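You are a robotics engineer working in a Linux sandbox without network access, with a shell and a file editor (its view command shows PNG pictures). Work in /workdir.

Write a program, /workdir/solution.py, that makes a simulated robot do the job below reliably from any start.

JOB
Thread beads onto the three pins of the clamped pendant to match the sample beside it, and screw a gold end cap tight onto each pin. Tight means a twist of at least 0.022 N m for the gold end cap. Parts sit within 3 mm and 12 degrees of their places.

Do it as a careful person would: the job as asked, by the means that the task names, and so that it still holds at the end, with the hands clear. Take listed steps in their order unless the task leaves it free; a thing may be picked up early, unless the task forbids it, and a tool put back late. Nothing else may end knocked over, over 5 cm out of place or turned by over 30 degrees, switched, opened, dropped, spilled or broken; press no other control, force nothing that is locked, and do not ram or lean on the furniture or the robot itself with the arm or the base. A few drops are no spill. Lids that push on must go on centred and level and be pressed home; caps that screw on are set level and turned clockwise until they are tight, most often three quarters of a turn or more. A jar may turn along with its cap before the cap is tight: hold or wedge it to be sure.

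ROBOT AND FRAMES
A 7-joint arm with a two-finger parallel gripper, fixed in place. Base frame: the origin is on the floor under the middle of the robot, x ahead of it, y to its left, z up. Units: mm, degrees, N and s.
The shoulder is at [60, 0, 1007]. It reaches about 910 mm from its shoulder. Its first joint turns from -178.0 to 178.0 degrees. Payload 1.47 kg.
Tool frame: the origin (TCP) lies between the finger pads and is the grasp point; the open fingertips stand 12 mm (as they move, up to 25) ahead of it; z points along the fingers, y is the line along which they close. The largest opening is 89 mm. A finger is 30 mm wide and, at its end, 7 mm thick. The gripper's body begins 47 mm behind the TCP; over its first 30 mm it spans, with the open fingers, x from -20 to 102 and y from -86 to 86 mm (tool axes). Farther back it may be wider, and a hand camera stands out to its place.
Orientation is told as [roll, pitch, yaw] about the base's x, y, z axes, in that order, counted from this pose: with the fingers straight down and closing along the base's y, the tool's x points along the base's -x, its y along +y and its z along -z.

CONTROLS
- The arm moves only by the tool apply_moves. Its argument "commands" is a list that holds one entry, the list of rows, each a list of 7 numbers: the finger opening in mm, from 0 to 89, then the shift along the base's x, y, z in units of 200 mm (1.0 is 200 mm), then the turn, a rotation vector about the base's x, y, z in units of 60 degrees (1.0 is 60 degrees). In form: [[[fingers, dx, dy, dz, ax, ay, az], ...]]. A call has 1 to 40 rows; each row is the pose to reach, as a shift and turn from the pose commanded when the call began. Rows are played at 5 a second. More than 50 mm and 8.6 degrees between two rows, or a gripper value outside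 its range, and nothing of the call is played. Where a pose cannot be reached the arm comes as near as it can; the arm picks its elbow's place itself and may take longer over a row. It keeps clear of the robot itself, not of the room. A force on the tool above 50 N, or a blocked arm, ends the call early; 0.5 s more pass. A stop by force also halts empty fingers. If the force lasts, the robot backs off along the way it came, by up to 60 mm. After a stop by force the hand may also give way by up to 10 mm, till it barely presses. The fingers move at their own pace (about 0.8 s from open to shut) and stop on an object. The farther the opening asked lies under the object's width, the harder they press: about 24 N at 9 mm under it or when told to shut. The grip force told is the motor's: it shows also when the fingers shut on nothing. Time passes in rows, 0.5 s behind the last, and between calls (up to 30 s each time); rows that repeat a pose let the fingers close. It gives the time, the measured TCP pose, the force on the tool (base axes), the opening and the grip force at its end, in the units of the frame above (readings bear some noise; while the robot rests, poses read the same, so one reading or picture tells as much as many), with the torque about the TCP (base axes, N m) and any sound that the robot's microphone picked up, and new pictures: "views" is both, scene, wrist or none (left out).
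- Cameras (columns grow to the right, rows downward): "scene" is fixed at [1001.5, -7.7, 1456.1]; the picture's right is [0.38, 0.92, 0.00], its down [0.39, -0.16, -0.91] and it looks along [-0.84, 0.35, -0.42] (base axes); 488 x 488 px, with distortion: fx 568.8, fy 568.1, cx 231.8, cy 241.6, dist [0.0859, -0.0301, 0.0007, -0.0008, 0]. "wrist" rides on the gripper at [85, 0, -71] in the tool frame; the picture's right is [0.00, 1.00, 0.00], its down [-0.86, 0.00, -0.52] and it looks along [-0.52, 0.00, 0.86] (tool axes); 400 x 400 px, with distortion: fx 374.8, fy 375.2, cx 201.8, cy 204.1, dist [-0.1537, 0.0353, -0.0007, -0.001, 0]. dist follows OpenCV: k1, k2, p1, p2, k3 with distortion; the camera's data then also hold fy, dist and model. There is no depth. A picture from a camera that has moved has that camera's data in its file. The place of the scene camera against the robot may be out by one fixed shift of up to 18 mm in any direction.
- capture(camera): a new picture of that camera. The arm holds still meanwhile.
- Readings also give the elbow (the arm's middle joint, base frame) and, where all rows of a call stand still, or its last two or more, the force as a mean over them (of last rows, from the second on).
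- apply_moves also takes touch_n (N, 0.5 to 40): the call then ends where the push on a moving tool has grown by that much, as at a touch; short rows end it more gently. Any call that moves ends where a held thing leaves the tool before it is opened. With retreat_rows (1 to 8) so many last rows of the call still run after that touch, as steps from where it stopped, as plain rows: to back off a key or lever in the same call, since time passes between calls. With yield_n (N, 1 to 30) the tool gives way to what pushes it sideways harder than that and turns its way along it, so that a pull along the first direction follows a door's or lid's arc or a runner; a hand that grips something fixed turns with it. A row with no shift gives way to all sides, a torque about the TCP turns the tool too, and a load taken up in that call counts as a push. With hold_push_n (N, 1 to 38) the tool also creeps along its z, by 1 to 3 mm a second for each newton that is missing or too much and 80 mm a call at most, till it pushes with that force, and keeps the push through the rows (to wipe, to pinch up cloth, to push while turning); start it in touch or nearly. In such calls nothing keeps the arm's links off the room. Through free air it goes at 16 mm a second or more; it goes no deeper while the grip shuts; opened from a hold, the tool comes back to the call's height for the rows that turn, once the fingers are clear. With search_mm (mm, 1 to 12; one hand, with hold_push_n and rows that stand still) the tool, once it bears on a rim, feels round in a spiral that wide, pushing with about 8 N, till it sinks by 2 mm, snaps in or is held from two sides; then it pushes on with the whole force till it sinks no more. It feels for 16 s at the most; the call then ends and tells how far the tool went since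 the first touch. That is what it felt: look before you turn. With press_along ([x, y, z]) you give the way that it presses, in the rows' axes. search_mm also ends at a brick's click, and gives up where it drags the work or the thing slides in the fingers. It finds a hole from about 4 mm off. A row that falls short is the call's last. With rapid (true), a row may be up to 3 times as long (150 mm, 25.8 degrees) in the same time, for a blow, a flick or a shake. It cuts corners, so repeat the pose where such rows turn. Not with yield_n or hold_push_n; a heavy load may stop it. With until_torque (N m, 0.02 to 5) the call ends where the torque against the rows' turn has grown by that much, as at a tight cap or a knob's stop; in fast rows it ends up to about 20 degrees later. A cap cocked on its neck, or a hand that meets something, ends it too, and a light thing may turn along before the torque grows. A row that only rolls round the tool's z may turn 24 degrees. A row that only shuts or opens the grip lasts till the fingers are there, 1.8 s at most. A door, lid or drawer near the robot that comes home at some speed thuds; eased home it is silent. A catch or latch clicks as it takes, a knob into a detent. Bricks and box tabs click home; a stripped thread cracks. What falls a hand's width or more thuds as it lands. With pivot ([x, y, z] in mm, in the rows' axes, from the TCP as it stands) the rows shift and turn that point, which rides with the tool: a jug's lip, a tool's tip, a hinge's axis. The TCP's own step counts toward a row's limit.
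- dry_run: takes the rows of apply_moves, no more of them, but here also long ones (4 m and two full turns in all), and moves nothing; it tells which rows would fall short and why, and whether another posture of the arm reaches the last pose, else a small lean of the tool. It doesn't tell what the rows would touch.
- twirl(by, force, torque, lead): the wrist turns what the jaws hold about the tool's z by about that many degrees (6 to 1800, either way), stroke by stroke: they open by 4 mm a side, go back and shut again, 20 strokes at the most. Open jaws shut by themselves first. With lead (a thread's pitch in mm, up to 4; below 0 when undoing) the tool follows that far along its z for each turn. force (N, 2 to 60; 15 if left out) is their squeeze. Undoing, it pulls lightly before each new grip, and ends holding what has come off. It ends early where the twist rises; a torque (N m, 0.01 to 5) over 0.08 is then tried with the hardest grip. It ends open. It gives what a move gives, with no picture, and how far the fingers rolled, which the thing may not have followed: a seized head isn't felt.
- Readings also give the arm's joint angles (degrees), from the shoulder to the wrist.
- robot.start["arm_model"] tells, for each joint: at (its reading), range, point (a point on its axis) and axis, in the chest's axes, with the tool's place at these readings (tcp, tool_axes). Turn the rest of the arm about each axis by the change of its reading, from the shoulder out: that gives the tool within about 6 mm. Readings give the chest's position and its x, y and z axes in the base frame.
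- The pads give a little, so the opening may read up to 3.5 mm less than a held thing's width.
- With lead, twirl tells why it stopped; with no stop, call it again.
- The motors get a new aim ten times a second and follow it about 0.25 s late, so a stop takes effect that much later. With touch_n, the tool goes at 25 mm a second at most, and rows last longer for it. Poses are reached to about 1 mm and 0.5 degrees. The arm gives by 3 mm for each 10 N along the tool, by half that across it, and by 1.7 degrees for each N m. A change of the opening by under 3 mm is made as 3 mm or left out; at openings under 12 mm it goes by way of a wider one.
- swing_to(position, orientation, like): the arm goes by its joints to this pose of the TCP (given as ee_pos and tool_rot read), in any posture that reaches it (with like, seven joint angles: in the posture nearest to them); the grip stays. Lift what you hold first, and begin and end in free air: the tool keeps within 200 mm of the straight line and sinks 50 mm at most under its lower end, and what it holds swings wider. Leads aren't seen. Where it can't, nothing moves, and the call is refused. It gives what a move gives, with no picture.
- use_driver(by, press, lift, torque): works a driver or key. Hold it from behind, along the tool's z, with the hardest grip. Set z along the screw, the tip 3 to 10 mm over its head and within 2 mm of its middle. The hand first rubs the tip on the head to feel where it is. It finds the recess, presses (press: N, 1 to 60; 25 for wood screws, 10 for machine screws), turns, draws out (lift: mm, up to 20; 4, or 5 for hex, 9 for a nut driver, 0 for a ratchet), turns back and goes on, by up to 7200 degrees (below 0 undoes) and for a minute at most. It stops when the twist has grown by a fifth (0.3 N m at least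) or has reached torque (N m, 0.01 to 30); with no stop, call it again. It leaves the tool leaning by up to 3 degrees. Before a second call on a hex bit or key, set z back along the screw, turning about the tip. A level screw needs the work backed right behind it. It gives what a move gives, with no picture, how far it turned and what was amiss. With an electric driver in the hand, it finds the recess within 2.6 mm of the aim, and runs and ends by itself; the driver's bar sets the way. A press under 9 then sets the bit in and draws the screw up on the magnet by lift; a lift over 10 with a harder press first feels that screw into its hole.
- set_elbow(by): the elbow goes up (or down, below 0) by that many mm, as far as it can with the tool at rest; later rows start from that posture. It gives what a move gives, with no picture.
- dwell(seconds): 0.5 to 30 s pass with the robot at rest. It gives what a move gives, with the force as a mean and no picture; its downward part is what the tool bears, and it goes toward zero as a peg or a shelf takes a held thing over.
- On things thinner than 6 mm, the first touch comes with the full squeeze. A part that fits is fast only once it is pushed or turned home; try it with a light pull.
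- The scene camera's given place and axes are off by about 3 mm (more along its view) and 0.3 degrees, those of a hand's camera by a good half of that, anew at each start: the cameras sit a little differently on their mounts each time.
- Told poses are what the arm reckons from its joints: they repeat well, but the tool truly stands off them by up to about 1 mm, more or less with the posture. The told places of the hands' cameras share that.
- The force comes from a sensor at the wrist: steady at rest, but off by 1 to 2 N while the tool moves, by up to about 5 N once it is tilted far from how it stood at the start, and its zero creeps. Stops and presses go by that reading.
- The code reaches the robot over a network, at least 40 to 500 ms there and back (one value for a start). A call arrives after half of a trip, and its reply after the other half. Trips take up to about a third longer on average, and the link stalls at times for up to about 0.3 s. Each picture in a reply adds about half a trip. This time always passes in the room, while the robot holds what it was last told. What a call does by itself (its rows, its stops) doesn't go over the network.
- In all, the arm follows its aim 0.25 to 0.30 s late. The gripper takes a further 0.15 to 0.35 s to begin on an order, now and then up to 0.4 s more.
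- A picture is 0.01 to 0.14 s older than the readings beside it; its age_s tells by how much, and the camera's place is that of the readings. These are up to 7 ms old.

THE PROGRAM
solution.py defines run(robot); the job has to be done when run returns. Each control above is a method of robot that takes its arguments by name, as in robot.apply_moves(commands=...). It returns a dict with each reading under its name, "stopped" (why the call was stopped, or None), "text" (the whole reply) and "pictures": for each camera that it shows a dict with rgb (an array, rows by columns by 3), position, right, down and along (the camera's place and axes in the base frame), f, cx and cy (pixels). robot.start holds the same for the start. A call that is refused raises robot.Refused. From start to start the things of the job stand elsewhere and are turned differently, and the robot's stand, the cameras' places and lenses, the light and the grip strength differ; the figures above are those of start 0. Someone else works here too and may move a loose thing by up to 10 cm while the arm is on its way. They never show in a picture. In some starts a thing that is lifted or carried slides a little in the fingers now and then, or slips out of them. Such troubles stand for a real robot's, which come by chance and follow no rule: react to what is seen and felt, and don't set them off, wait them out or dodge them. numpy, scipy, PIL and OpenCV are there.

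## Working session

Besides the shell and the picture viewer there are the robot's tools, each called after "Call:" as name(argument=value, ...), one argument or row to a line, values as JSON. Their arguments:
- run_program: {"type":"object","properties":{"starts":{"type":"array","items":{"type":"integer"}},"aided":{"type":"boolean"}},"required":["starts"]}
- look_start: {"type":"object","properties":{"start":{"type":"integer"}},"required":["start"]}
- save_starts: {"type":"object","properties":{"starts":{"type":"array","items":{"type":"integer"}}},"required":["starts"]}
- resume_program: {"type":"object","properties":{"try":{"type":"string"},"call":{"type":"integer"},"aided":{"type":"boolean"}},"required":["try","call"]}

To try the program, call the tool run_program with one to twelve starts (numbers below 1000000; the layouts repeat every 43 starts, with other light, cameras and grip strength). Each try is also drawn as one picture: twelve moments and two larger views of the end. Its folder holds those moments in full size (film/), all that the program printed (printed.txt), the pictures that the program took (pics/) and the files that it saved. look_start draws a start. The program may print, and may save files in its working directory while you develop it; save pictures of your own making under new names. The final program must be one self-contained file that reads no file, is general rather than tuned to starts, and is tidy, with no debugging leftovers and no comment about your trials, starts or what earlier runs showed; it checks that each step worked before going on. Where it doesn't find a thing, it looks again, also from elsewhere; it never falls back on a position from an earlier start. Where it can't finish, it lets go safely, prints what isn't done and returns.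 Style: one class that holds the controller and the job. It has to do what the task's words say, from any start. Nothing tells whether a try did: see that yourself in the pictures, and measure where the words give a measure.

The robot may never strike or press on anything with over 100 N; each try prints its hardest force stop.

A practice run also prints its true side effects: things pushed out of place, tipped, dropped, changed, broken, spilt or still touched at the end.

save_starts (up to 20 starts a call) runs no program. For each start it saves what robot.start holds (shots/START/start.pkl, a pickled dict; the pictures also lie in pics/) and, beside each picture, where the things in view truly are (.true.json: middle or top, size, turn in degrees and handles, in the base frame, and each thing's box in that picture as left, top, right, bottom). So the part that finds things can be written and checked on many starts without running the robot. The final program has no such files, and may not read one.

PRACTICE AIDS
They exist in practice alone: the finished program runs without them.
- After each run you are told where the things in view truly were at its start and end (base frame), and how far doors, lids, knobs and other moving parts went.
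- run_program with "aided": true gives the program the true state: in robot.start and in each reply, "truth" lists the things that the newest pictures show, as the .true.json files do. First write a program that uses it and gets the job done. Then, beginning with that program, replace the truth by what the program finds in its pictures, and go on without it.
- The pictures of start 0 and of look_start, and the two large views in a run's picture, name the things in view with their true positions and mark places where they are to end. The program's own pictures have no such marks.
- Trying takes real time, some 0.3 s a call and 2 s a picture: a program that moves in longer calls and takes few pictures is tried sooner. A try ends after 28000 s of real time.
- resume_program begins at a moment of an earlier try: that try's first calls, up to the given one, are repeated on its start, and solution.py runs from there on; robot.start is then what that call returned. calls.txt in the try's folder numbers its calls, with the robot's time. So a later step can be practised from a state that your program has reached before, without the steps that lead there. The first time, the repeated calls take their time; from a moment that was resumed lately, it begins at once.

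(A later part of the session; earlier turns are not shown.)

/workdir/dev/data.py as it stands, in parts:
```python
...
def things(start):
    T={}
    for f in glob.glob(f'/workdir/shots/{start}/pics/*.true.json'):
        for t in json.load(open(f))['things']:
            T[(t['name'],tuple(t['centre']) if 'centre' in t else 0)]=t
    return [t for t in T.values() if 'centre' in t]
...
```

```bash
cd /workdir; cat src/0_head.py src/1_geom.py src/2_vision.py
```

```text
"""Threads beads onto the clamped pendant to match the sample, and screws on the end caps.

Lengths are in mm and angles in degrees. A pose of the hand is [x, y, z, heading, lean]: the
heading is the bearing of the tool's x (the camera's side), and the lean tips the fingers
toward that bearing, so the fingers always close along a level line.
"""
from itertools import product
from types import SimpleNamespace

import cv2
import numpy as np
from scipy import ndimage
from scipy.optimize import least_squares
from scipy.spatial.transform import Rotation

UP = np.array([0.0, 0.0, 1.0])

# The hand, in tool axes.
FINGERTIP = 24.4
FINGER_HALF_WIDTH = 15.0
WIDE_OPEN = 88.0
CAMERA_PLACE = np.array([85.0, 0.0, -71.0])
CAMERA_TILT = 31.0

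# Log-chroma (red against green, yellow against blue) as seen beside the neutral bench.
COLOURS = {
    "pink": (0.29, 0.12), "teal": (-0.82, -0.35), "purple": (0.43, -0.47),
    "blue": (-0.20, -0.75), "gold": (0.18, 0.54), "pale": (0.015, 0.08),
}

# Number of flat sides (0 for round), and the outline as (radius, height) about the middle.
SHAPES = {
    "barrel": (0, [(5.7, -7.5), (6.7, -3.75), (7.0, 0.0), (6.7, 3.75), (5.7, 7.5)]),
    "round": (0, [(4.5, -6.75), (6.2, -4.6), (7.2, -2.3), (7.5, 0.0), (7.2, 2.3), (6.2, 4.6),
                  (4.5, 6.75)]),
    "ribbed": (0, [(5.5, -4.5), (7.0, -2.2), (7.4, 0.0), (7.0, 2.2), (5.5, 4.5)]),
    "cube": (4, [(9.0, -6.5), (9.0, 6.5)]),
    "hexagonal": (6, [(9.0, -6.0), (9.0, 6.0)]),
    "cap": (0, [(6.0, -7.0), (6.0, 1.0), (5.5, 3.3), (4.2, 5.2), (2.3, 6.5), (0.0, 7.0)]),
}
BORE_RADIUS = 2.2
BORE_SINK = 0.5

# An outline is traced on rays from the piece's middle, and predicted from its tangents.
RAY_ANGLES = np.arange(0.0, 360.0, 9.0)
RAY_STEPS = np.arange(0.0, 17.0, 0.2)
NORMAL_ANGLES = np.arange(0.0, 360.0, 3.0)
NEAR_NORMALS = (3 * np.arange(40)[:, None] + np.arange(-20, 21)) % 120
NEAR_COSINES = np.cos(np.radians(3.0 * np.arange(-20, 21))).astype(np.float32)

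# The pendant: where its pins stand along it, and heights above the bench.
PIN_PLACES = (-34.0, 0.0, 34.0)
SEAT_HEIGHT = 69.5
TALLEST = 150.0

# What stands tall, as blocks of (half length, half width, foot, top).
CLAMP_BLOCKS = [(22, 22, 12, 45), (30, 16, 30, 62), (9, 30, 35, 60), (43, 9, 55, 128),
                (9, 9, 128, TALLEST)]
SAMPLE_BLOCKS = [(48, 33, 8, 47), (45, 11, 47, 130), (11, 11, 130, TALLEST)]


class PendantJob:
    """The arm's controller, the hand camera's vision and the steps of the job."""

    def __init__(self, robot):
        self.robot = robot
        self.shoulder = np.add(robot.start["chest position"], robot.start["arm_model"]["point"][1])
        self.bench = self.shoulder[2] - 70
        self.cast = np.zeros(2, np.float32)
        self.mount = np.zeros(6)
        self.opening = WIDE_OPEN
        self.fixtures = np.empty((0, 3))
        self.spots = []
        self.random = np.random.default_rng(0)
        self.aim = None
        self.note(robot.start)

    # ------------------------------------------------------------------ geometry

    @staticmethod
    def wrap(angle, period=360.0):
        return (angle + period / 2) % period - period / 2

    @staticmethod
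    def unit(bearing):
        angle = np.radians(bearing)
        return np.stack([np.cos(angle), np.sin(angle), np.zeros_like(angle)], -1)

    @staticmethod
    def bearing(vector):
        return np.degrees(np.arctan2(vector[..., 1], vector[..., 0]))

    def plan_axes(self, turn):
        """Rows: the level direction of this bearing, and the one to its left."""
        return self.unit(np.array([turn, turn + 90.0]))

    def axes(self, pose):
        """The tool's x, y and z as the columns of a matrix, for one pose or many."""
        ahead, lean = self.unit(pose[..., 3]), np.radians(pose[..., 4])[..., None]
        return np.stack([ahead * np.cos(lean) + UP * np.sin(lean), self.unit(pose[..., 3] - 90),
                         ahead * np.sin(lean) - UP * np.cos(lean)], -1)

    # ------------------------------------------------------------------ pictures

    def add_view(self, picture, pose, opening):
        """Keeps a wrist picture together with its geometry, brightness and chroma."""
        rgb = picture["rgb"].astype(np.float32)
        log = np.log(cv2.GaussianBlur(rgb, (0, 0), 0.7) + 4)
        light = log.mean(2)
        red, green, blue = np.moveaxis(log, 2, 0)
        view = SimpleNamespace(
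            rgb=rgb, light=light - np.percentile(light, 85), pose=np.array(pose),
            chroma=np.dstack([red - green, (red + green) / 2 - blue]) - self.cast,
            told_place=np.array(picture["position"], float),
            told_axes=np.array([picture[k] for k in ("right", "down", "along")], float),
            focal=np.array([picture["f"], picture.get("fy", picture["f"])]),
            centre=np.array([picture["cx"], picture["cy"]]),
            dist=np.array(picture.get("dist", np.zeros(5)), float))
        self.mount_camera(view, self.mount)
        self.robot.keep(picture, pose, opening)  #dbg
        view.clear = np.ones(light.shape, np.float32)
        for side in (-1, 1):
            finger = np.array(list(product((-17, 17), (opening / 2 - 0.5, opening / 2 + 14),
                                           (-12, FINGERTIP + 2)))) * [1, side, 1]
            pixels = self.project(view, pose[:3] + finger @ self.axes(pose).T)
            cv2.fillConvexPoly(view.clear, cv2.convexHull(pixels.astype(np.int32)), 0)
        return view

    def mount_camera(self, view, mount):
        """Corrects a view's place and axes by the camera's shift and turn on its mount."""
        tool = self.axes(view.pose)
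        view.place = view.told_place + tool @ mount[:3]
        view.axes = Rotation.from_rotvec(tool @ mount[3:], degrees=True).apply(view.told_axes)

    @staticmethod
    def project(view, points):
        local = (points - view.place) @ view.axes.T
        depth = np.maximum(local[..., 2], 1.0)
        x, y = np.clip(local[..., 0] / depth, -1, 1), np.clip(local[..., 1] / depth, -1, 1)
        k1, k2, p1, p2, k3 = view.dist
        r2 = x * x + y * y
        gain = 1 + r2 * (k1 + r2 * (k2 + r2 * k3))
        bent = np.stack([x * gain + 2 * p1 * x * y + p2 * (r2 + 2 * x * x),
                         y * gain + 2 * p2 * x * y + p1 * (r2 + 2 * y * y)], -1)
        return bent * view.focal + view.centre

    def sample(self, view, image, points):
        """The image's values where the points are seen, and whether they are in sight."""
        pixels = self.project(view, points).astype(np.float32)
        table = pixels.reshape(-1, pixels.shape[-2], 2)
        values = cv2.remap(image.astype(np.float32), table, None, cv2.INTER_LINEAR,
                           borderMode=cv2.BORDER_REPLICATE)
        seen = cv2.remap(view.clear, table, None, cv2.INTER_LINEAR) > 0.99
        return values.reshape(points.shape[:-1] + image.shape[2:]), seen.reshape(points.shape[:-1])

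    @staticmethod
    def level_grid(middle, reach, step, height):
        ticks = np.arange(-reach, reach + step / 2, step)
        x, y = np.meshgrid(middle[0] + ticks, middle[1] + ticks, indexing="ij")
        return np.dstack([x, y, np.full_like(x, height)])

    @staticmethod
    def tint(chroma, colour):
        """How surely each chroma is of this colour, from 0 to 1."""
        typical = np.array(COLOURS[colour], np.float32)
        size = np.linalg.norm(typical)
        amount = chroma @ typical / size ** 2
        astray = np.abs(chroma @ (typical[::-1] * [1, -1])) / size ** 2
        return (np.clip((amount - 0.25) / 0.35, 0, 1) * np.clip((3.0 - amount) / 0.5, 0, 1)
                * np.clip((0.4 * amount + 0.04 / size - astray) / 0.15, 0, 1))

    def feature(self, view, name):
        """How surely each pixel is dark, plain (bench or board) or of a colour, from 0 to 1."""
        if name in COLOURS:
            return self.tint(view.chroma, name)
        dark = np.clip((-0.85 - view.light) / 0.3, 0, 1)
        if name == "dark":
            return dark
        return (1 - dark) * np.clip((0.09 - np.linalg.norm(view.chroma, axis=2)) / 0.04, 0, 1)

    def balance_colours(self, views):
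        """Takes the colour of the bright parts of these views as neutral from now on."""
        shift = np.median(np.concatenate([v.chroma[v.light > -0.3] for v in views]), axis=0)
        self.cast = self.cast + shift
        for view in views:
            view.chroma = view.chroma - shift

    def measure_bench(self, views, middle):
        """The height at which the edges in several views lie best upon one another."""
        edges = [np.minimum(ndimage.gaussian_gradient_magnitude(v.light, 1.2), 0.04) for v in views]
        heights = self.shoulder[2] + np.arange(-160.0, 30.0, 1.0)
        agreement = []
        for height in heights:
            grid = self.level_grid(middle, 240, 3, height)
            maps = [self.sample(v, e, grid) for v, e in zip(views, edges)]
            agreement.append(sum(
                np.corrcoef(a[seen_a & seen_b], b[seen_a & seen_b])[0, 1]
                for (a, seen_a), (b, seen_b) in zip(maps, maps[1:])))
        return heights[np.nanargmax(agreement)]

    def locate(self, views, pattern, middle, reach=480, step=3):
        """Finds a thing given as groups of (feature, height, plan points), all of which must show.

        Returns its place on the bench, its turn, and how well it matched (0 to 1).
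        """
        layers = []
        for name, height, _ in pattern:
            grid = self.level_grid(middle, reach, step, self.bench + height)
            maps = [self.sample(v, cv2.GaussianBlur(self.feature(v, name), (0, 0), 1.5), grid)
                    for v in views]
            layers.append((sum(m * seen for m, seen in maps)
                           / (sum(seen for _, seen in maps) + 0.3)).astype(np.float32))
        best = SimpleNamespace(match=-1.0)
        for turn in np.arange(0.0, 180.0, 4.0):
            match = 1.0
            for layer, (_, _, points) in zip(layers, pattern):
                shifts = np.array(points) @ self.plan_axes(turn)[:, :2] / step
                match = match * np.mean([cv2.warpAffine(
                    layer, np.array([[1, 0, -j], [0, 1, -i]]), layer.shape) for i, j in shifts], 0)
            cell = np.unravel_index(match.argmax(), match.shape)
            if match[cell] ** (1 / len(pattern)) > best.match:
                best = SimpleNamespace(match=match[cell] ** (1 / len(pattern)), turn=turn,
                                       place=np.append(grid[cell][:2], self.bench))
        return best

    def spot_pieces(self, view):
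        """Bead-sized patches of colour that lie on the open bench in this view."""
        height = self.bench + 9
        distance = (height - view.place[2]) / view.axes[2, 2]
        grid = self.level_grid(view.place + distance * view.axes[2], round(0.7 * distance), 1,
                               height)
        chroma, seen = self.sample(view, view.chroma, grid)
        plain, _ = self.sample(view, self.feature(view, "plain"), grid)
        coded = np.clip(128 + 1000 * chroma * (plain > 0.3)[..., None], 0, 255).astype(np.uint8)
        chroma = chroma - (np.dstack([cv2.medianBlur(coded[..., k].copy(), 41)
                                      for k in (0, 1)]) - 128.0) / 1000
        span = np.hypot(*np.mgrid[-17:18, -17:18])

        def mean_over(zone, image):
            return cv2.filter2D((image * seen).astype(np.float32), -1, zone / zone.sum(),
                                borderType=cv2.BORDER_CONSTANT)

        core, ring = span <= 6, (span >= 13) & (span <= 17)
        around = np.maximum(mean_over(ring, seen), 0.6)
        free = np.clip(mean_over(ring, plain) / around / 0.7, 0, 1) * (mean_over(core, seen) > 0.99)
        spots = []
        for colour in COLOURS:
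            tint = self.tint(chroma, colour)
            score = (mean_over(core, tint) - 1.5 * mean_over(ring, tint) / around) * free
            score = cv2.GaussianBlur(score, (0, 0), 2.5)
            peaks = (score > 0.45) & (score == ndimage.maximum_filter(score, 15))
            spots += [SimpleNamespace(place=place, colour=colour, strength=strength)
                      for place, strength in zip(grid[peaks], score[peaks])]
        spots.sort(key=lambda spot: -spot.strength)
        return [spot for k, spot in enumerate(spots)
                if all(np.linalg.norm(spot.place - other.place) > 11 for other in spots[:k])]
```

```bash
cd /workdir; cat src/3_motion.py src/4_setup.py
```

```text
    # ------------------------------------------------------------------ moving

    def azimuth(self, point):
        return self.bearing(point[..., :2] - self.shoulder[:2])

    def unwound(self, pose):
        """The same pose with its heading counted from straight out, as the last joint turns."""
        pose = np.array(pose, float)
        outward = self.azimuth(pose)
        pose[..., 3] = outward + self.wrap(pose[..., 3] - outward)
        return pose

    def note(self, reply):
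        """Takes in a reply's readings, and keeps track of the pose that was last commanded."""
        self.reply = reply
        place = np.array(reply["ee_pos"], float)
        turn = Rotation.from_euler("xyz", reply["tool_rot"], degrees=True) * Rotation.from_quat(
            [0, 1, 0, 0])
        tool = turn.as_matrix()
        self.pose = self.unwound([*place, self.bearing(tool[:, 1]) + 90,
                                  np.degrees(np.arctan2(tool[2, 0], -tool[2, 2]))])
        self.width = reply["gripper_width"]
        if self.aim is not None and not reply["stopped"]:
            lag, twist = place - self.aim[0], (turn * self.aim[1].inv()).as_rotvec(degrees=True)
            if np.linalg.norm(lag) < 1.2 and np.linalg.norm(twist) < 1.0:
                place = self.aim[0] + lag / 4
                turn = Rotation.from_rotvec(twist / 4, degrees=True) * self.aim[1]
        self.aim = place, turn
        return reply

    def rows_for(self, poses):
        turns = Rotation.from_matrix(self.axes(poses)) * self.aim[1].inv()
        return np.column_stack([np.full(len(poses), self.opening), (poses[:, :3] - self.aim[0]) / 200,
                                turns.as_rotvec(degrees=True) / 60]).tolist()

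    def send(self, poses, **options):
        poses = np.atleast_2d(poses)
        rows = self.rows_for(poses)
        self.aim = poses[-1, :3], Rotation.from_matrix(self.axes(poses[-1]))
        return self.note(self.robot.apply_moves(commands=[rows], **options))

    def steps_along(self, waypoints, start=None, stride=44.0):
        """Poses, one row apart, on the straight lines through the waypoints."""
        steps, here = [], self.pose if start is None else start
        for goal in self.unwound(waypoints):
            gap = goal - here
            count = max(np.linalg.norm(gap[:3]) / stride, np.linalg.norm(gap[3:]) / 7.3)
            if count > 1e-3 or not steps:
                steps += list(np.linspace(here, goal, int(count) + 2)[1:])
            here = goal
        return np.array(steps)

    def move(self, *waypoints, stride=44.0, rest=0, **options):
        """Goes through the waypoints; tells whether the hand got to the last one."""
        steps = self.steps_along(waypoints, stride=stride)
        views = options.pop("views", "none")
        while len(steps):
            turned = np.linalg.norm(steps[:, 3:] - self.pose[3:], axis=1)
            count = int(np.clip(np.argmax(np.append(turned, 999) > 100), 1, 36))
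            part, steps = steps[:count], steps[count:]
            if not len(steps):
                part, options["views"] = np.vstack([part] + [part[-1]] * rest), views
            self.send(part, **options)
            if self.reply["stopped"] or np.linalg.norm(self.pose[:3] - part[-1, :3]) > 4:
                return False
        return abs(self.wrap(self.pose[3] - part[-1, 3])) + abs(self.pose[4] - part[-1, 4]) < 3

    def shifted(self, shift, pose=None):
        return (self.pose if pose is None else pose) + np.append(shift, [0, 0])

    def set_fingers(self, opening, rest=1, **options):
        self.opening = opening
        self.note(self.robot.apply_moves(commands=[[[opening] + [0.0] * 6] * (1 + rest)], **options))

    def swing_home(self, azimuth):
        """Brings the arm into its working posture, elbow up, high over the bench."""
        pose = self.camera_pose(self.shoulder + 450 * self.unit(azimuth) + 340 * UP, azimuth,
                                CAMERA_TILT)
        self.aim = None
        self.note(self.robot.swing_to(
            position=pose[:3].tolist(), like=[float(azimuth), -20.0, 0.0, 90.0, 0.0, 80.0, 0.0],
            orientation=[0.0, CAMERA_TILT, float(self.wrap(azimuth - 180))]))

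    # ------------------------------------------------------------------ keeping clear

    @staticmethod
    def hand_boxes(opening):
        """Boxes round the hand as (least, greatest) corners in tool axes, for y of either sign."""
        half = opening / 2
        return np.array([
            [(-FINGER_HALF_WIDTH, -1, 3), (FINGER_HALF_WIDTH, half + 7, FINGERTIP)],
            [(-16, -1, -22), (16, half + 14, 3)],
            [(-20, -1, -47), (20, min(half + 45, 86), -22)],
            [(-22, -1, -77), (103, 86, -47)],
            [(-48, -1, -135), (108, 70, -77)],
            [(-70, -1, -135), (-48, 45, -80)],
            [(-75, -1, -300), (75, 75, -135)]])

    def clearance(self, poses, opening, points):
        """For each pose, the gap between the hand and the nearest of the points."""
        gaps = np.full(len(poses), 99.0)
        if len(points):
            local = ((points - poses[:, None, :3]) @ self.axes(poses)).astype(np.float32)
            x, y, z = local[..., 0], np.abs(local[..., 1]), local[..., 2]
            for least, most in self.hand_boxes(opening).tolist():
                outside = np.maximum.reduce([least[0] - x, x - most[0], y - most[1],
                                             least[2] - z, z - most[2]])
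                gaps = np.minimum(gaps, outside.min(1))
        return gaps

    def lowest(self, poses, first_box=0):
        """The height of the hand's lowest corner."""
        corners = np.array([(x, 0, z) for box in self.hand_boxes(WIDE_OPEN)[first_box:]
                            for x, z in product(box[:, 0], box[:, 2])])
        return poses[..., 2] + (self.axes(poses)[..., 2, :] @ corners.T).min(-1)

    def reach_left(self, poses):
        """How much farther the arm could stretch, fold or turn its last joint, whichever is least."""
        along = self.axes(poses)[..., 2]
        wrist = poses[..., :3] - 247 * along - self.shoulder
        axial = np.sum(wrist * along, -1)
        radial = np.linalg.norm(wrist - axial[..., None] * along, axis=-1) - 76
        return np.minimum.reduce([
            630 - np.hypot(axial, radial), np.linalg.norm(wrist[..., :2], axis=-1) - 190,
            160 - np.abs(self.wrap(poses[..., 3] - self.bearing(wrist)))])

    def raised(self, pose, floor):
        """The pose lifted until the hand is above the floor, and drawn in as the reach requires."""
        pose = self.shifted(max(floor - self.lowest(pose), 0) * UP, pose)
        inward = np.outer(np.arange(0, 200, 5), np.append(-self.unit(self.azimuth(pose)), [0, 0]))
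        return (pose + inward)[np.argmax(self.reach_left(pose + inward) > 0)]

    def travel(self, goal, opening=None, **options):
        """Goes to the goal by the lowest way that keeps clear of the clamp and the sample."""
        goal, widest = self.unwound(goal), max(self.opening, opening or 0)
        ends = self.clearance(np.array([self.pose, goal]), widest, self.fixtures)
        for height in (35, 70, 105, TALLEST + 15):
            way = [self.raised(pose, self.bench + height) for pose in (self.pose, goal)] + [goal]
            steps = self.steps_along(way, stride=12)
            if (self.clearance(steps, widest, self.fixtures).min() > min(12, ends.min() - 1)
                    and self.reach_left(steps).min() > -10):
                break
        if opening is not None:
            self.opening = opening
        if self.move(*way, **options):
            return True
        print("travel short", self.pose, goal, self.reply["stopped"])  #dbg
        return False

    def add_fixture(self, thing, blocks):
        """Enters a tall thing as blocks of (half length, half width, foot, top) about its place."""
        for length, width, foot, top in blocks:
            x, y, z = np.meshgrid(*(np.linspace(a, b, int((b - a) / 9) + 2) for a, b in (
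                (-length, length), (-width, width), (foot, top))))
            shell = (abs(x) == length) | (abs(y) == width) | (z == top)
            points = np.column_stack([x[shell], y[shell]]) @ self.plan_axes(thing.turn)
            self.fixtures = np.vstack([self.fixtures, thing.place + points + np.outer(z[shell], UP)])

    # ------------------------------------------------------------------ looking

    def camera_pose(self, place, heading, lean):
        """The hand's pose that brings the camera to this place."""
        pose = np.array([*place, heading, lean], float)
        pose[:3] -= self.axes(pose) @ CAMERA_PLACE
        return pose

    def viewing_pose(self, target, heading, lean, distance, right=0.0, down=0.0):
        """The pose from which the target is seen at this distance, so far off the picture's middle."""
        looking = self.axes(np.array([0, 0, 0, heading, lean - CAMERA_TILT], float))
        return self.camera_pose(target - looking @ [-down, right, distance], heading, lean)

    def look(self, pose=None, opening=None):
        """A wrist picture from this pose, or from where the hand is."""
        if pose is not None:
            self.travel(pose, opening, rest=2, views="wrist")
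        shown = self.reply.get("pictures") if pose is not None else None
        shown = shown or self.robot.capture(camera="wrist")["pictures"]
        return self.add_view(shown["wrist"], self.pose, self.width)

    # ------------------------------------------------------------------ finding the work

    def look_down(self, places, heading, height):
        """Pictures from straight above these places, or from as near to them as the arm gets."""
        poses = [self.camera_pose(np.append(place[:2], self.bench + height), heading, CAMERA_TILT)
                 for place in places]
        return [self.look(self.raised(pose, self.bench + TALLEST + 50), WIDE_OPEN) for pose in poses]

    def find_clamp(self):
        """Looks over the bench, first where the scene camera points, until the clamp shows."""
        scene = self.robot.start["pictures"]["scene"]
        place, along = np.array(scene["position"]), np.array(scene["along"])
        first = self.azimuth(place + along * (self.bench + TALLEST - place[2]) / along[2])
        circle = self.unit(np.arange(0.0, 360.0, 30.0))[:, :2]
        pattern = [("dark", 6, 35 * circle), ("plain", 3, 50 * circle),
                   ("gold", SEAT_HEIGHT - 2, [(x, 0) for x in (-34, -17, 0, 17, 34)])]
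        for turn in (0, 40, -40, 80, -80, 120, -120):
            azimuth = np.clip(first + turn, -140, 140)
            self.swing_home(azimuth)
            outward, left = self.plan_axes(azimuth)
            middle = self.shoulder + 460 * outward
            views = self.look_down([middle + y * left for y in (-120, 0, 120)], azimuth, 420)
            self.balance_colours(views)
            self.bench = self.measure_bench(views, middle)
            clamp = self.locate(views, pattern, middle)
            print("clamp", clamp, self.bench, self.cast)  #dbg
            if clamp.match > 0.55:
                self.outward = self.azimuth(clamp.place) + self.wrap(
                    clamp.turn + 90 - self.azimuth(clamp.place), 180)
                self.clamp = clamp
                self.add_fixture(clamp, CLAMP_BLOCKS)
                return
            self.bench = self.shoulder[2] - 70
        raise RuntimeError("the clamp was not found")

    def pin_strip(self, view, foot, heights, reach):
        """The picture on an upright strip through a pin, facing the camera: rows are heights."""
        across = self.unit(self.bearing(foot - view.place) + 90)
        offsets = np.arange(-reach, reach + 0.05, 0.1)
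        points = foot + heights[:, None, None] * UP + offsets[:, None] * across
        return points, self.sample(view, view.rgb, points)[0], self.sample(view, view.chroma, points)[0]

    def sight_pin(self, view, foot, reach):
        """The direction of a pin's middle line in the camera's own axes."""
        points, rgb, chroma = self.pin_strip(view, foot, np.arange(14.0, 42.0, 0.7), reach)
        middle = ndimage.gaussian_filter1d(self.tint(chroma, "gold").mean(0), 8)[30:-30].argmax() + 30
        near = slice(middle - 30, middle + 31)
        rgb = rgb[:, near]
        behind = np.linspace(rgb[:, :5].mean(1), rgb[:, -5:].mean(1), rgb.shape[1], axis=1)
        unlike = np.median(np.linalg.norm(rgb - behind, axis=2), axis=0)
        cover = np.clip(unlike / (0.4 * unlike.max() + 1e-6) - 0.4, 1e-6, 1)
        line = cover @ points[:, near].mean(0) / cover.sum()
        return view.axes @ (line - view.place)

    def measure_pins(self):
        """Places the three pins, and the camera on its mount, from views on three sides."""
        target = self.clamp.place + (SEAT_HEIGHT + 30) * UP
        poses = [self.viewing_pose(target, self.outward + turn, lean, 182, right)
                 for turn, lean, right in ((90, 0, -65), (90, 0, 65), (75, -28, 70), (0, 0, 0),
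                                           (-75, -28, -70), (-90, 0, -65), (-90, 0, 65))]
        views = [self.look(self.raised(pose, self.bench + TALLEST - 10)) for pose in poses]
        self.fit_pins(views)

    def fit_pins(self, views):
        feet = (self.clamp.place + SEAT_HEIGHT * UP
                + np.outer(PIN_PLACES, self.unit(self.outward + 90)))

        def misses(guess):
            gaps = []
            for view, seen in zip(views, sights):
                self.mount_camera(view, guess[:6])
                rays = self.unit(self.bearing(seen @ view.axes) + 90)[:, :2]
                gaps += list(np.sum((guess[6:].reshape(3, 2) - view.place[:2]) * rays, 1))
            return np.concatenate([gaps, 0.1 * guess[:3], guess[3:6]])

        for reach in (11, 6, 4):
            sights = [np.array([self.sight_pin(view, foot, reach) for foot in feet]) for view in views]
            fit = least_squares(misses, np.append(self.mount, feet[:, :2]), loss="soft_l1", f_scale=0.2)
            self.mount, feet[:, :2] = fit.x[:6], fit.x[6:].reshape(3, 2)
            error = np.median(np.abs(misses(fit.x)[:-6]))
        print("pins", feet, self.mount, error, misses(fit.x)[:-6].reshape(-1, 3).T)  #dbg
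        spacing = np.linalg.norm(np.diff(feet, axis=0), axis=1)
        if error > 0.4 or np.abs(spacing - np.diff(PIN_PLACES)).max() > 1.5:
            raise RuntimeError("the pins could not be made out")
        heights = np.arange(15.0, 95.0, 0.25)
        self.pins = []
        for foot in feet:
            tips = []
            for view in views:
                _, rgb, _ = self.pin_strip(view, foot, heights, 2.5)
                core = rgb[:, 17:34]
                unlike = np.minimum(*(np.linalg.norm(core - rgb[:, [side]], axis=2).mean(1)
                                      for side in (0, -1)))
                tips.append(heights[np.cumsum(
                    np.minimum(unlike / np.median(unlike[:80]), 0.8) - 0.4).argmax()])
            print("tips", foot[2] + np.array(tips))  #dbg
            self.pins.append(SimpleNamespace(tip=foot + np.median(tips) * UP, top=None))
        self.outward += self.wrap(self.bearing(feet[2] - feet[0]) - 90 - self.outward)
        self.bench = self.measure_bench(views, feet[1])
        print("bench", self.bench)  #dbg

    def survey(self, number=0):
        """Looks down on the bench to both sides of the clamp; later rounds look from elsewhere."""
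        outward, left = self.plan_axes(self.outward)
        ahead, aside = ((0, 0), (110, 60), (-70, -60))[number % 3]
        places = [self.clamp.place + ahead * outward + (aside + y) * left
                  for y in np.linspace(-330, 330, 6)]
        if np.linalg.norm(places[0] - self.pose[:3]) > np.linalg.norm(places[-1] - self.pose[:3]):
            places.reverse()
        return self.look_down(places, self.outward, 400)

    def find_sample(self):
        stand = [(x, y) for x in (-36, 0, 36) for y in (-22, 22)]
        around = [(x, y) for x in (-60, 0, 60) for y in (-45, 45)] + [(-60, 0), (60, 0)]
        pattern = [("gold", height, [(x, 0)]) for x, height in zip(PIN_PLACES, (121, 142, 121))]
        pattern += [("dark", 42, stand), ("plain", 3, around)]
        views = []
        for number in range(3):
            views += self.survey(number)
            sample = self.locate(views, pattern, self.clamp.place)
            print("sample", sample)  #dbg
            if sample.match > 0.6:
                self.model = sample
                self.add_fixture(sample, SAMPLE_BLOCKS)
                self.enter_spots(views)
                return
        raise RuntimeError("the sample was not found")

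    def in_sight(self, place, target, margin):
        """Whether the line from the target to a camera's place passes the clamp and the sample."""
        line = (place - target) / np.linalg.norm(place - target)
        along = (self.fixtures - target) @ line
        beside = np.linalg.norm(self.fixtures - target - np.outer(along, line), axis=1)
        return not np.any((along > 12) & (beside < margin))

    def enter_spots(self, views):
        """Adds the pieces that these views show to those known, by colour and rough place."""
        for view in views:
            for spot in self.spot_pieces(view):
                if not self.in_sight(view.place, spot.place, 9):
                    continue
                known = [s for s in self.spots if np.linalg.norm(s.place[:2] - spot.place[:2]) < 13]
                if not known:
                    self.spots.append(spot)
                elif known[0].strength < spot.strength:
                    vars(known[0]).update(vars(spot))

    def free_to_look(self, poses):
        return ((self.reach_left(poses) > 0) & (self.lowest(poses) > self.bench + 30)
                & (self.clearance(poses, WIDE_OPEN, self.fixtures) > 12))

    def side_views(self, thing):
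        """Two slanting pictures of a row of pins, from as nearly in front or behind as can be."""
        target = thing.place + (SEAT_HEIGHT + 38) * UP
        poses = self.unwound([self.viewing_pose(target, heading, lean, 185, 0, down)
                              for heading in thing.turn + np.arange(0, 360, 10)
                              for lean, down in ((-25, 20), (-12, 35), (0, 45), (80, -20), (90, 0))])
        poses = poses[self.free_to_look(poses)]
        sights = target - poses[:, :3] - self.axes(poses) @ CAMERA_PLACE
        askew = self.wrap(self.bearing(sights) - thing.turn - 90, 180)
        cost = 1.5 * np.maximum(np.abs(askew) - 20, 0) - sights[:, 2] / 3
        views = []
        for _ in range(2):
            best = np.argmin(cost + np.abs(poses[:, 3:] - self.pose[3:]).sum(1) / 25)
            views.append(self.look(poses[best], WIDE_OPEN))
            cost += 100 * (np.abs(self.wrap(self.bearing(sights) - self.bearing(sights[best]))) < 15)
        return views

    def close_views(self, target):
        """Two near pictures of a place on the bench, one steep and one slanting."""
        options = []
        for heading, lean in product(self.outward + np.arange(-180, 180, 30), (0, -20, 20, 40)):
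            pair = self.unwound([self.viewing_pose(target, heading, lean, 160, -45, -45),
                                 self.viewing_pose(target, heading, lean, 175, 35, 30)])
            if self.free_to_look(pair).all():
                hidden = sum(not self.in_sight(p[:3] + self.axes(p) @ CAMERA_PLACE, target, 14)
                             for p in pair)
                options.append((500 * hidden + 6 * abs(lean) + abs(pair[0, 3] - self.pose[3]), pair))
        if not options:
            return []
        return [self.look(pose, WIDE_OPEN) for pose in min(options, key=lambda o: o[0])[1]]
```

```bash
cd /workdir; cat src/5_fit.py; cat dev/off.py dev/data.py dev/t10.py
```

```text
    # ------------------------------------------------------------------ telling pieces apart

    def outline_map(self, view, middle, colour):
        """Rates, on rays from a piece's middle across the line of sight, where its outline may be."""
        distance = np.linalg.norm(middle - view.place)
        sight = (middle - view.place) / distance
        across = np.cross(view.axes[1], sight)
        across /= np.linalg.norm(across)
        plane = np.array([across, np.cross(sight, across)])
        rays = self.unit(RAY_ANGLES)[:, :2] @ plane
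        points = middle + rays[:, None] * RAY_STEPS[:, None]
        rgb, seen = self.sample(view, view.rgb, points)
        chroma = ndimage.gaussian_filter1d(self.sample(view, view.chroma, points)[0], 0.6, 0, mode="wrap")
        ground = np.median(chroma[:, RAY_STEPS > 13], axis=(0, 1))
        own = self.tint(chroma - np.clip(ground, -0.03, 0.03), colour) * seen
        gain = np.cumsum(own - 0.45, 1) * RAY_STEPS[1]
        gain -= gain.max(1, keepdims=True)
        edge = np.linalg.norm(ndimage.gaussian_filter1d(rgb, 1.0, 1, order=1), axis=2)
        rating = edge * np.exp(gain / 0.7)
        rating = rating / (rating.max(1, keepdims=True) + 0.3) + 0.1 * np.maximum(gain, -4)
        return SimpleNamespace(
            view=view, middle=middle, sight=sight, rays=rays, rating=rating,
            weights=np.full(len(rays), 1 / len(rays)),
            normals=self.unit(NORMAL_ANGLES)[:, :2] @ plane - 7.5 / distance * sight)

    def stances(self, guesses):
        """Middles, bore axes and the two directions across them, from rows of
        [x, y, z, bearing of the axis, its tilt, spin about it]."""
        tilt, spin = np.radians(guesses[:, 4:5]), np.radians(guesses[:, 5:6])
        ahead, left = self.unit(guesses[:, 3]), self.unit(guesses[:, 3] + 90)
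        axis, down = ahead * np.sin(tilt) + UP * np.cos(tilt), ahead * np.cos(tilt) - UP * np.sin(tilt)
        return (guesses[:, :3], axis, down * np.cos(spin) + left * np.sin(spin),
                left * np.cos(spin) - down * np.sin(spin))

    def extent(self, shape, guesses, directions):
        """How far each guessed piece reaches from its middle in each direction."""
        sides, outline = SHAPES[shape]
        along, flat, other = (v @ directions.T for v in self.stances(guesses)[1:])
        spread = np.hypot(flat, other)
        if sides:
            sector = 2 * np.pi / sides
            spread = spread * np.cos(np.arctan2(other, flat) % sector - sector / 2)
        return np.maximum.reduce([radius * spread + height * along for radius, height in outline])

    def outline_radii(self, shape, guesses, chart):
        support = (self.extent(shape, guesses, chart.normals)
                   + (guesses[:, :3] - chart.middle) @ chart.normals.T)
        nearness = (1 / np.maximum(support, 0.5)).astype(np.float32)
        return 1 / (nearness[:, NEAR_NORMALS] * NEAR_COSINES).max(2)

    def bore_match(self, shape, guesses, chart):
        """Above zero where the bore should show and is dark, below zero where it is not."""
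        middle, axis, flat, other = self.stances(guesses)
        facing = axis @ -chart.sight
        end = middle + axis * np.sign(facing)[:, None] * (SHAPES[shape][1][-1][1] - BORE_SINK)
        circle = self.unit(np.arange(0.0, 360.0, 36.0))
        spokes = circle[:, :1] * flat[:, None] + circle[:, 1:2] * other[:, None]
        radii = np.array([BORE_RADIUS - 0.6, BORE_RADIUS + 0.7])[:, None, None]
        light, _ = self.sample(chart.view, chart.view.light, end[:, None, None] + radii * spokes[:, None])
        contrast = np.tanh((light[:, 1] - light[:, 0]) / 0.5).mean(1) - 0.25
        shows = np.clip((np.abs(facing) - 0.2) / 0.3, 0, 1)
        return contrast * shows * ((facing < 0) | (shape != "cap"))

    def match(self, shape, guesses, charts, bore=0.4):
        """How well each guessed piece explains the pictures; about 1 when it fits."""
        total = 0
        for chart in charts:
            steps = np.minimum(self.outline_radii(shape, guesses, chart), RAY_STEPS[-2]) / RAY_STEPS[1]
            ray, whole = np.arange(len(chart.rays)), steps.astype(int)
            total += (chart.rating[ray, whole] * (whole + 1 - steps)
                      + chart.rating[ray, whole + 1] * (steps - whole)) @ chart.weights
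            if bore:
                total += bore * self.bore_match(shape, guesses, chart)
        return total / len(charts)

    def maximise(self, rate, least, most, size=48, rounds=45):
        """Differential evolution within the bounds: the best guess and its rating."""
        flock = self.random.uniform(least, most, (6 * size, len(least)))
        marks = rate(flock)
        kept = np.argsort(-marks)[:size]
        flock, marks = flock[kept], marks[kept]
        for _ in range(rounds):
            leader = flock[np.argsort(-marks)[self.random.integers(size // 5, size=size)]]
            one, other = flock[self.random.integers(size, size=(2, size))]
            pace = self.random.uniform(0.4, 0.9, (size, 1))
            trial = np.clip(flock + pace * (leader - flock + one - other), least, most)
            trial_marks = rate(trial)
            better = trial_marks > marks
            flock[better], marks[better] = trial[better], trial_marks[better]
        return flock[marks.argmax()], marks.max()

    def fit_shapes(self, spot, views):
        """Fits every shape, standing, leaning and lying, to a spot in near views; best first."""
        charts = [self.outline_map(view, spot.place, spot.colour) for view in views]
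        low, high = spot.place - [5, 5, 11], spot.place + [5, 5, 7]
        fits = []
        for shape, (sides, _) in SHAPES.items():
            if (shape == "cap") != (spot.colour == "gold") or (shape == "ribbed" and spot.colour != "pale"):
                continue
            spin = 360 / sides if sides else 0
            ranges = [((0, 0, 0), (0, 0, spin), 0.0), ((0, 14, 0), (360, 50, spin), 0.06)]
            ranges += [((bearing - 10, 90, 0), (bearing + 100, 90, 0), 0.03)
                       for bearing in range(0, 360 if shape == "cap" else 180, 90)]
            for least, most, doubt in ranges:
                guess, mark = self.maximise(lambda g: self.match(shape, g, charts),
                                            [*low, *least], [*high, *most])
                fits.append(SimpleNamespace(shape=shape, colour=spot.colour, guess=guess,
                                            mark=mark - doubt))
        return sorted(fits, key=lambda fit: -fit.mark)

# offline access to the program's class
import glob, pickle, sys, time, numpy as np, cv2
from data import things, pieces
src=''.join(open(f).read() for f in sorted(glob.glob('/workdir/src/*.py')))
exec(compile(src,'/workdir/dev/built.py','exec')); open('/workdir/dev/built.py','w').write(src)
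np.set_printoptions(suppress=True,linewidth=170,precision=2)
def pose_of(d):
    R=Rotation.from_euler('xyz',d['tool_rot'],degrees=True).as_matrix()@np.diag([-1.,1,-1])
    return np.array([*d['ee_pos'],np.degrees(np.arctan2(R[0,1],-R[1,1])),np.degrees(np.arctan2(R[2,0],-R[2,2]))])
def blank():
    j=PendantJob.__new__(PendantJob); j.cast=np.zeros(2,np.float32); j.mount=np.zeros(6); j.shoulder=np.array([60,0,1007.]); j.bench=942.; return j
def load(j,run,tags=None):
    V=[];last=None
    for tag,d in pickle.load(open(run+'/log.pkl','rb')):
        if 'ee_pos' in d: last=d
        if d.get('pictures') and 'wrist' in d['pictures'] and (tags is None or tag in tags):
            v=j.add_view(d['pictures']['wrist'],pose_of(last),last['gripper_width']); v.tag=tag; V.append(v)
    return V
def show(ims,cols,size=None,name='m'):
    ims=[np.clip(i,0,255).astype(np.uint8) for i in ims]; ims=[i if i.ndim==3 else np.dstack([i]*3) for i in ims]
    if size: ims=[cv2.resize(i,(size,size),interpolation=cv2.INTER_CUBIC if size>i.shape[0] else cv2.INTER_AREA) for i in ims]
    while len(ims)%cols: ims.append(ims[0]*0)
    cv2.imwrite(f'/workdir/view/{name}.png',np.vstack([np.hstack(ims[k:k+cols]) for k in range(0,len(ims),cols)])[:,:,::-1])
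class Nil:
    def keep(s,*a): pass
def records(run):
    f=open(run+'/views.pkl','rb'); out=[]
    while True:
        try: out.append(pickle.load(f))
        except EOFError: return out
_blank=blank
def blank():
    j=_blank(); j.robot=Nil(); j.fixtures=np.empty((0,3)); j.spots=[]; j.random=np.random.default_rng(0); return j
def mk(j,rs):
    V=[j.add_view(r['picture'],r['pose'],r['opening']) for r in rs]
    for v,r in zip(V,rs): v.tag=r['tag']
    return V
import re, json, os
def setup(run):
    """Replays the set-up of a run offline; gives the job and the close-view pairs."""
    rs=records(run); j=blank(); log=open(run+'/calls.log').read()
    m=re.search(r'# clamp namespace\(match=\S+ turn=np.float64\((.*?)\), place=array\(\[(.*?)\]',log)
    j.clamp=SimpleNamespace(turn=float(m[1]),place=np.array(eval(m[2]),float)); j.bench=j.clamp.place[2]
    j.outward=j.azimuth(j.clamp.place)+j.wrap(j.clamp.turn+90-j.azimuth(j.clamp.place),180)
    j.balance_colours(mk(j,[r for r in rs if 'find_clamp' in r['tag']]))
    import io,contextlib
    with contextlib.redirect_stdout(io.StringIO()): j.fit_pins(mk(j,[r for r in rs if 'measure_pins' in r['tag']]))
    j.add_fixture(j.clamp,CLAMP_BLOCKS)
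    m=re.findall(r'# sample namespace\(match=\S+ turn=np.float64\((.*?)\), place=array\(\[(.*?)\]',log)[-1]
    j.model=SimpleNamespace(turn=float(m[0]),place=np.array(eval(m[1]),float)); j.add_fixture(j.model,SAMPLE_BLOCKS)
    j.log=log; j.rs=rs
    return j
def pairs(j):
    out=[]
    for m in re.finditer(r'# spot (\w+) \[(.*?)\] (\S+)\n((?:(?!# spot).*\n)*)',j.log):
        ks=[int(k) for k in re.findall(r'# view (\d+)',m[4])]
        if 'travel short' in m[4] or len(ks)<2: continue
        out.append((SimpleNamespace(colour=m[1],place=np.array(m[2].split(),float),strength=float(m[3])),ks[:2]))
    return out
def overlay(j,fit,view,size=160,half=16):
    mid=fit.guess[:3]; ch=j.outline_map(view,mid,fit.colour); s=375/np.linalg.norm(mid-view.place); c=j.project(view,mid); k=size/(2*half*s)
    M=np.array([[k,0,size/2-k*c[0]],[0,k,size/2-k*c[1]]]); im=cv2.warpAffine(view.rgb,M,(size,size),flags=cv2.INTER_CUBIC); im=np.clip(im*(190/np.percentile(im,97)),0,255).astype(np.uint8)
    P=mid+ch.rays*j.outline_radii(fit.shape,fit.guess[None],ch)[0][:,None]
    for p in j.project(view,P)@M[:,:2].T+M[:,2]: cv2.circle(im,(int(p[0]*8),int(p[1]*8)),4,(0,255,0),-1,cv2.LINE_AA,3)
    m,a,f,o=(v[0] for v in j.stances(fit.guess[None])); e=m+a*np.sign(a@-ch.sight)*(SHAPES[fit.shape][1][-1][1]-BORE_SINK)
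    for t in np.arange(0,6.28,0.52):
        p=j.project(view,e+BORE_RADIUS*(f*np.cos(t)+o*np.sin(t)))@M[:,:2].T+M[:,2]; cv2.circle(im,(int(p[0]*8),int(p[1]*8)),4,(255,255,0),-1,cv2.LINE_AA,3)
    return im
import pickle, json, glob, numpy as np, cv2, sys
sys.path.insert(0,'/workdir/dev')
from cam import *
def things(start):
    T={}
    for f in glob.glob(f'/workdir/shots/{start}/pics/*.true.json'):
        for t in json.load(open(f))['things']:
            T[(t['name'],tuple(t['centre']) if 'centre' in t else 0)]=t
    return [t for t in T.values() if 'centre' in t]
def pieces(start): return [t for t in things(start) if t['name'].endswith('bead') or t['name'].endswith('cap')]
def views(run,tags=None):
    L=pickle.load(open(run+'/log.pkl','rb'))
    return [(tag,Cam(d['pictures']['wrist'])) for tag,d in L if d.get('pictures') and 'wrist' in d['pictures'] and (tags is None or tag in tags)]
from off import *
ims=[]
for run in sys.argv[1:]:
    s=int(run.split('start')[1])%43; j=setup('/workdir/runs/'+run); T=pieces(s)
    for spot,ks in pairs(j):
        V=mk(j,[j.rs[k] for k in ks]); t=time.time()
        F=j.fit_shapes(spot,V); f=F[0]; t=time.time()-t
        tr=min(T,key=lambda p:np.linalg.norm(spot.place[:2]-p['centre'][:2])); near=np.linalg.norm(spot.place[:2]-tr['centre'][:2])<9
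        alt=[g for g in F if g.shape!=f.shape][:1]; alt2=[g for g in F if g.shape==f.shape and abs(g.guess[4]-f.guess[4])>10][:1]
        print(s,f"{spot.colour:6} {f.shape:9} {f.mark:.2f} {[(a.shape,round(float(a.mark),2)) for a in alt]} {[(round(a.guess[4]),round(float(a.mark),2)) for a in alt2]}",f.guess[3:].round(),'|',(tr['name'][:14],tr['tilt'],tr['yaw'],(f.guess[:3]-tr['centre']).round(1)) if near else '',round(t,1))
        ims+=[overlay(j,f,v) for v in V]
show(ims[:100],10)
```

```bash
cd /workdir; cat dev/t11.py; ls runs; python - <<'E'
import sys; sys.path.insert(0,'dev')
from data import *
for t in things(0): print({k:v for k,v in t.items() if k!='box'})
E
```

```text
from off import *
import collections
from scipy.optimize import minimize
D=collections.defaultdict(list)
for run in ('016_start2','016_start40','016_start39'):
    s=int(run.split('start')[1])%43; j=setup('/workdir/runs/'+run); T=pieces(s)
    for spot,ks in pairs(j):
        tr=min(T,key=lambda p:np.linalg.norm(spot.place[:2]-p['centre'][:2]))
        if np.linalg.norm(spot.place[:2]-tr['centre'][:2])<9:
            if tr['tilt'] not in (0,180) or (s==39 and tr['centre'][0]==315): continue
            sh=tr['name'].split()[1].replace('end','cap')
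        elif spot.colour=='purple': sh='round'
        else: continue
        V=mk(j,[j.rs[k] for k in ks]); D[sh].append((spot,[j.outline_map(v,spot.place,spot.colour) for v in V],V))
def lathe(R,e,h,p,n=7):
    z=np.linspace(-1,1,n); return [(R-(R-e)*abs(t)**p,t*h) for t in z]
P={'round':(lambda q:(0,lathe(q[0],q[1],q[2],2)),[7.9,5.2,6.8]),'barrel':(lambda q:(0,lathe(q[0],q[1],q[2],2)),[7,5.7,7.5]),
 'ribbed':(lambda q:(0,lathe(q[0],q[1],q[2],2,5)),[7.6,6,4.5]),'cube':(lambda q:(4,[(q[0],-q[1]),(q[0],q[1])]),[9,6.5]),'hexagonal':(lambda q:(6,[(q[0],-q[1]),(q[0],q[1])]),[9.4,6.]),
 'cap':(lambda q:(0,[(q[0],-q[1])]+[(q[0]*np.cos(a),q[1]-q[2]+q[2]*np.sin(a)) for a in np.radians([0,22,45,68,90])]),[6,7,6])}
for sh,(mkp,q0) in P.items():
    res=[]
    for spot,ch,V in D[sh]:
        SHAPES[sh]=mkp(q0); sides=SHAPES[sh][0]
        g,m=j.maximise(lambda g:j.match(sh,g,ch,0 if sh=='ribbed' else 0.4),[*(spot.place-[5,5,11]),0,0,0],[*(spot.place+[5,5,7]),0,0,360/sides if sides else 0])
        def f(x):
            SHAPES[sh]=mkp(x[4:]); return -j.match(sh,(g+[*x[:3],0,0,x[3]*5])[None],ch,0 if sh=='ribbed' else 0.4)[0]
        x0=np.r_[0,0,0,0,q0]; r=minimize(f,x0,method='Nelder-Mead',options=dict(initial_simplex=np.vstack([x0,x0+0.4*np.eye(len(x0))]),maxfev=900))
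        res.append([*r.x[4:],m,-r.fun])
    print(sh,len(res),np.median(res,0),np.std(res,0))
    if sh in('round','hexagonal','ribbed'): print(np.array(res))
ims=[]
for sh in ('ribbed','hexagonal'):
  for spot,ch,V in D[sh]:
    for v in V: ims.append(cv2.getRectSubPix(v.rgb,(64,64),tuple(map(float,j.project(v,spot.place-[0,0,4]))))*1.3)
show(ims,6,256)
002_start1
005_start0
006_start0
007_start0
008_start0
009_start0
010_start0
011_start0
012_start0
013_start11
013_start12
013_start2
013_start21
013_start23
013_start26
013_start3
013_start39
013_start4
013_start40
013_start6
013_start8
014_start11
014_start2
014_start21
014_start23
014_start3
014_start39
014_start4
014_start40
015_start21
016_start2
016_start21
016_start39
016_start40
{'name': 'pink barrel bead', 'centre': [320.0, 232.0, 952.0], 'size': [14.0, 14.0, 15.0], 'yaw': -29.0, 'tilt': 0, 'foot_top_z': [945.0, 960.0]}
{'name': 'teal cube bead', 'centre': [95.0, 334.0, 946.0], 'size': [18.0, 18.0, 13.0], 'yaw': 38.0, 'tilt': 0, 'foot_top_z': [940.0, 953.0]}
{'name': 'white round bead', 'centre': [408.0, 348.0, 947.0], 'size': [15.0, 15.0, 14.0], 'yaw': -165.0, 'tilt': 0, 'foot_top_z': [940.0, 953.0]}
{'name': 'silver ribbed bead', 'centre': [107.0, 467.0, 949.0], 'size': [15.0, 15.0, 9.0], 'yaw': -78.0, 'tilt': 0, 'foot_top_z': [945.0, 954.0]}
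{'name': 'purple hexagonal bead', 'centre': [412.0, 138.0, 949.0], 'size': [16.0, 18.0, 12.0], 'yaw': 162.0, 'tilt': 25, 'foot_top_z': [939.0, 959.0]}
{'name': 'pink round bead', 'centre': [319.0, 397.0, 947.0], 'size': [15.0, 15.0, 14.0], 'yaw': -4.0, 'tilt': 0, 'foot_top_z': [940.0, 953.0]}
{'name': 'blue barrel bead', 'centre': [288.0, 183.0, 952.0], 'size': [14.0, 14.0, 15.0], 'yaw': -40.0, 'tilt': 0, 'foot_top_z': [945.0, 960.0]}
{'name': 'white cube bead', 'centre': [163.0, 501.0, 951.0], 'size': [18.0, 18.0, 13.0], 'yaw': 158.0, 'tilt': 0, 'foot_top_z': [945.0, 958.0]}
{'name': 'pink barrel bead', 'centre': [327.0, 349.0, 947.0], 'size': [14.0, 14.0, 15.0], 'yaw': -70.0, 'tilt': 0, 'foot_top_z': [940.0, 955.0]}
{'name': 'teal cube bead', 'centre': [176.0, 256.0, 946.0], 'size': [18.0, 18.0, 13.0], 'yaw': 142.0, 'tilt': 0, 'foot_top_z': [940.0, 953.0]}
{'name': 'white round bead', 'centre': [61.0, 484.0, 947.0], 'size': [15.0, 15.0, 14.0], 'yaw': 3.0, 'tilt': 0, 'foot_top_z': [940.0, 953.0]}
{'name': 'gold end cap', 'centre': [157.0, 419.0, 952.0], 'size': [12.0, 12.0, 14.0], 'yaw': -45.0, 'tilt': 0, 'foot_top_z': [945.0, 959.0]}
{'name': 'gold end cap', 'centre': [480.0, 269.0, 947.0], 'size': [12.0, 12.0, 14.0], 'yaw': 170.0, 'tilt': 0, 'foot_top_z': [940.0, 954.0]}
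{'name': 'gold end cap', 'centre': [353.0, 195.0, 952.0], 'size': [12.0, 12.0, 14.0], 'yaw': -49.0, 'tilt': 0, 'foot_top_z': [945.0, 959.0]}
{'name': 'sample pendant stand', 'centre': [426.0, 42.0, 1014.0], 'size': [90.0, 60.0, 148.0], 'yaw': -51.0, 'tilt': 0, 'foot_top_z': [940.0, 1088.0]}
{'name': 'pink cube bead', 'centre': [348.0, 124.0, 951.0], 'size': [18.0, 18.0, 13.0], 'yaw': -29.0, 'tilt': 0, 'foot_top_z': [945.0, 958.0]}
```

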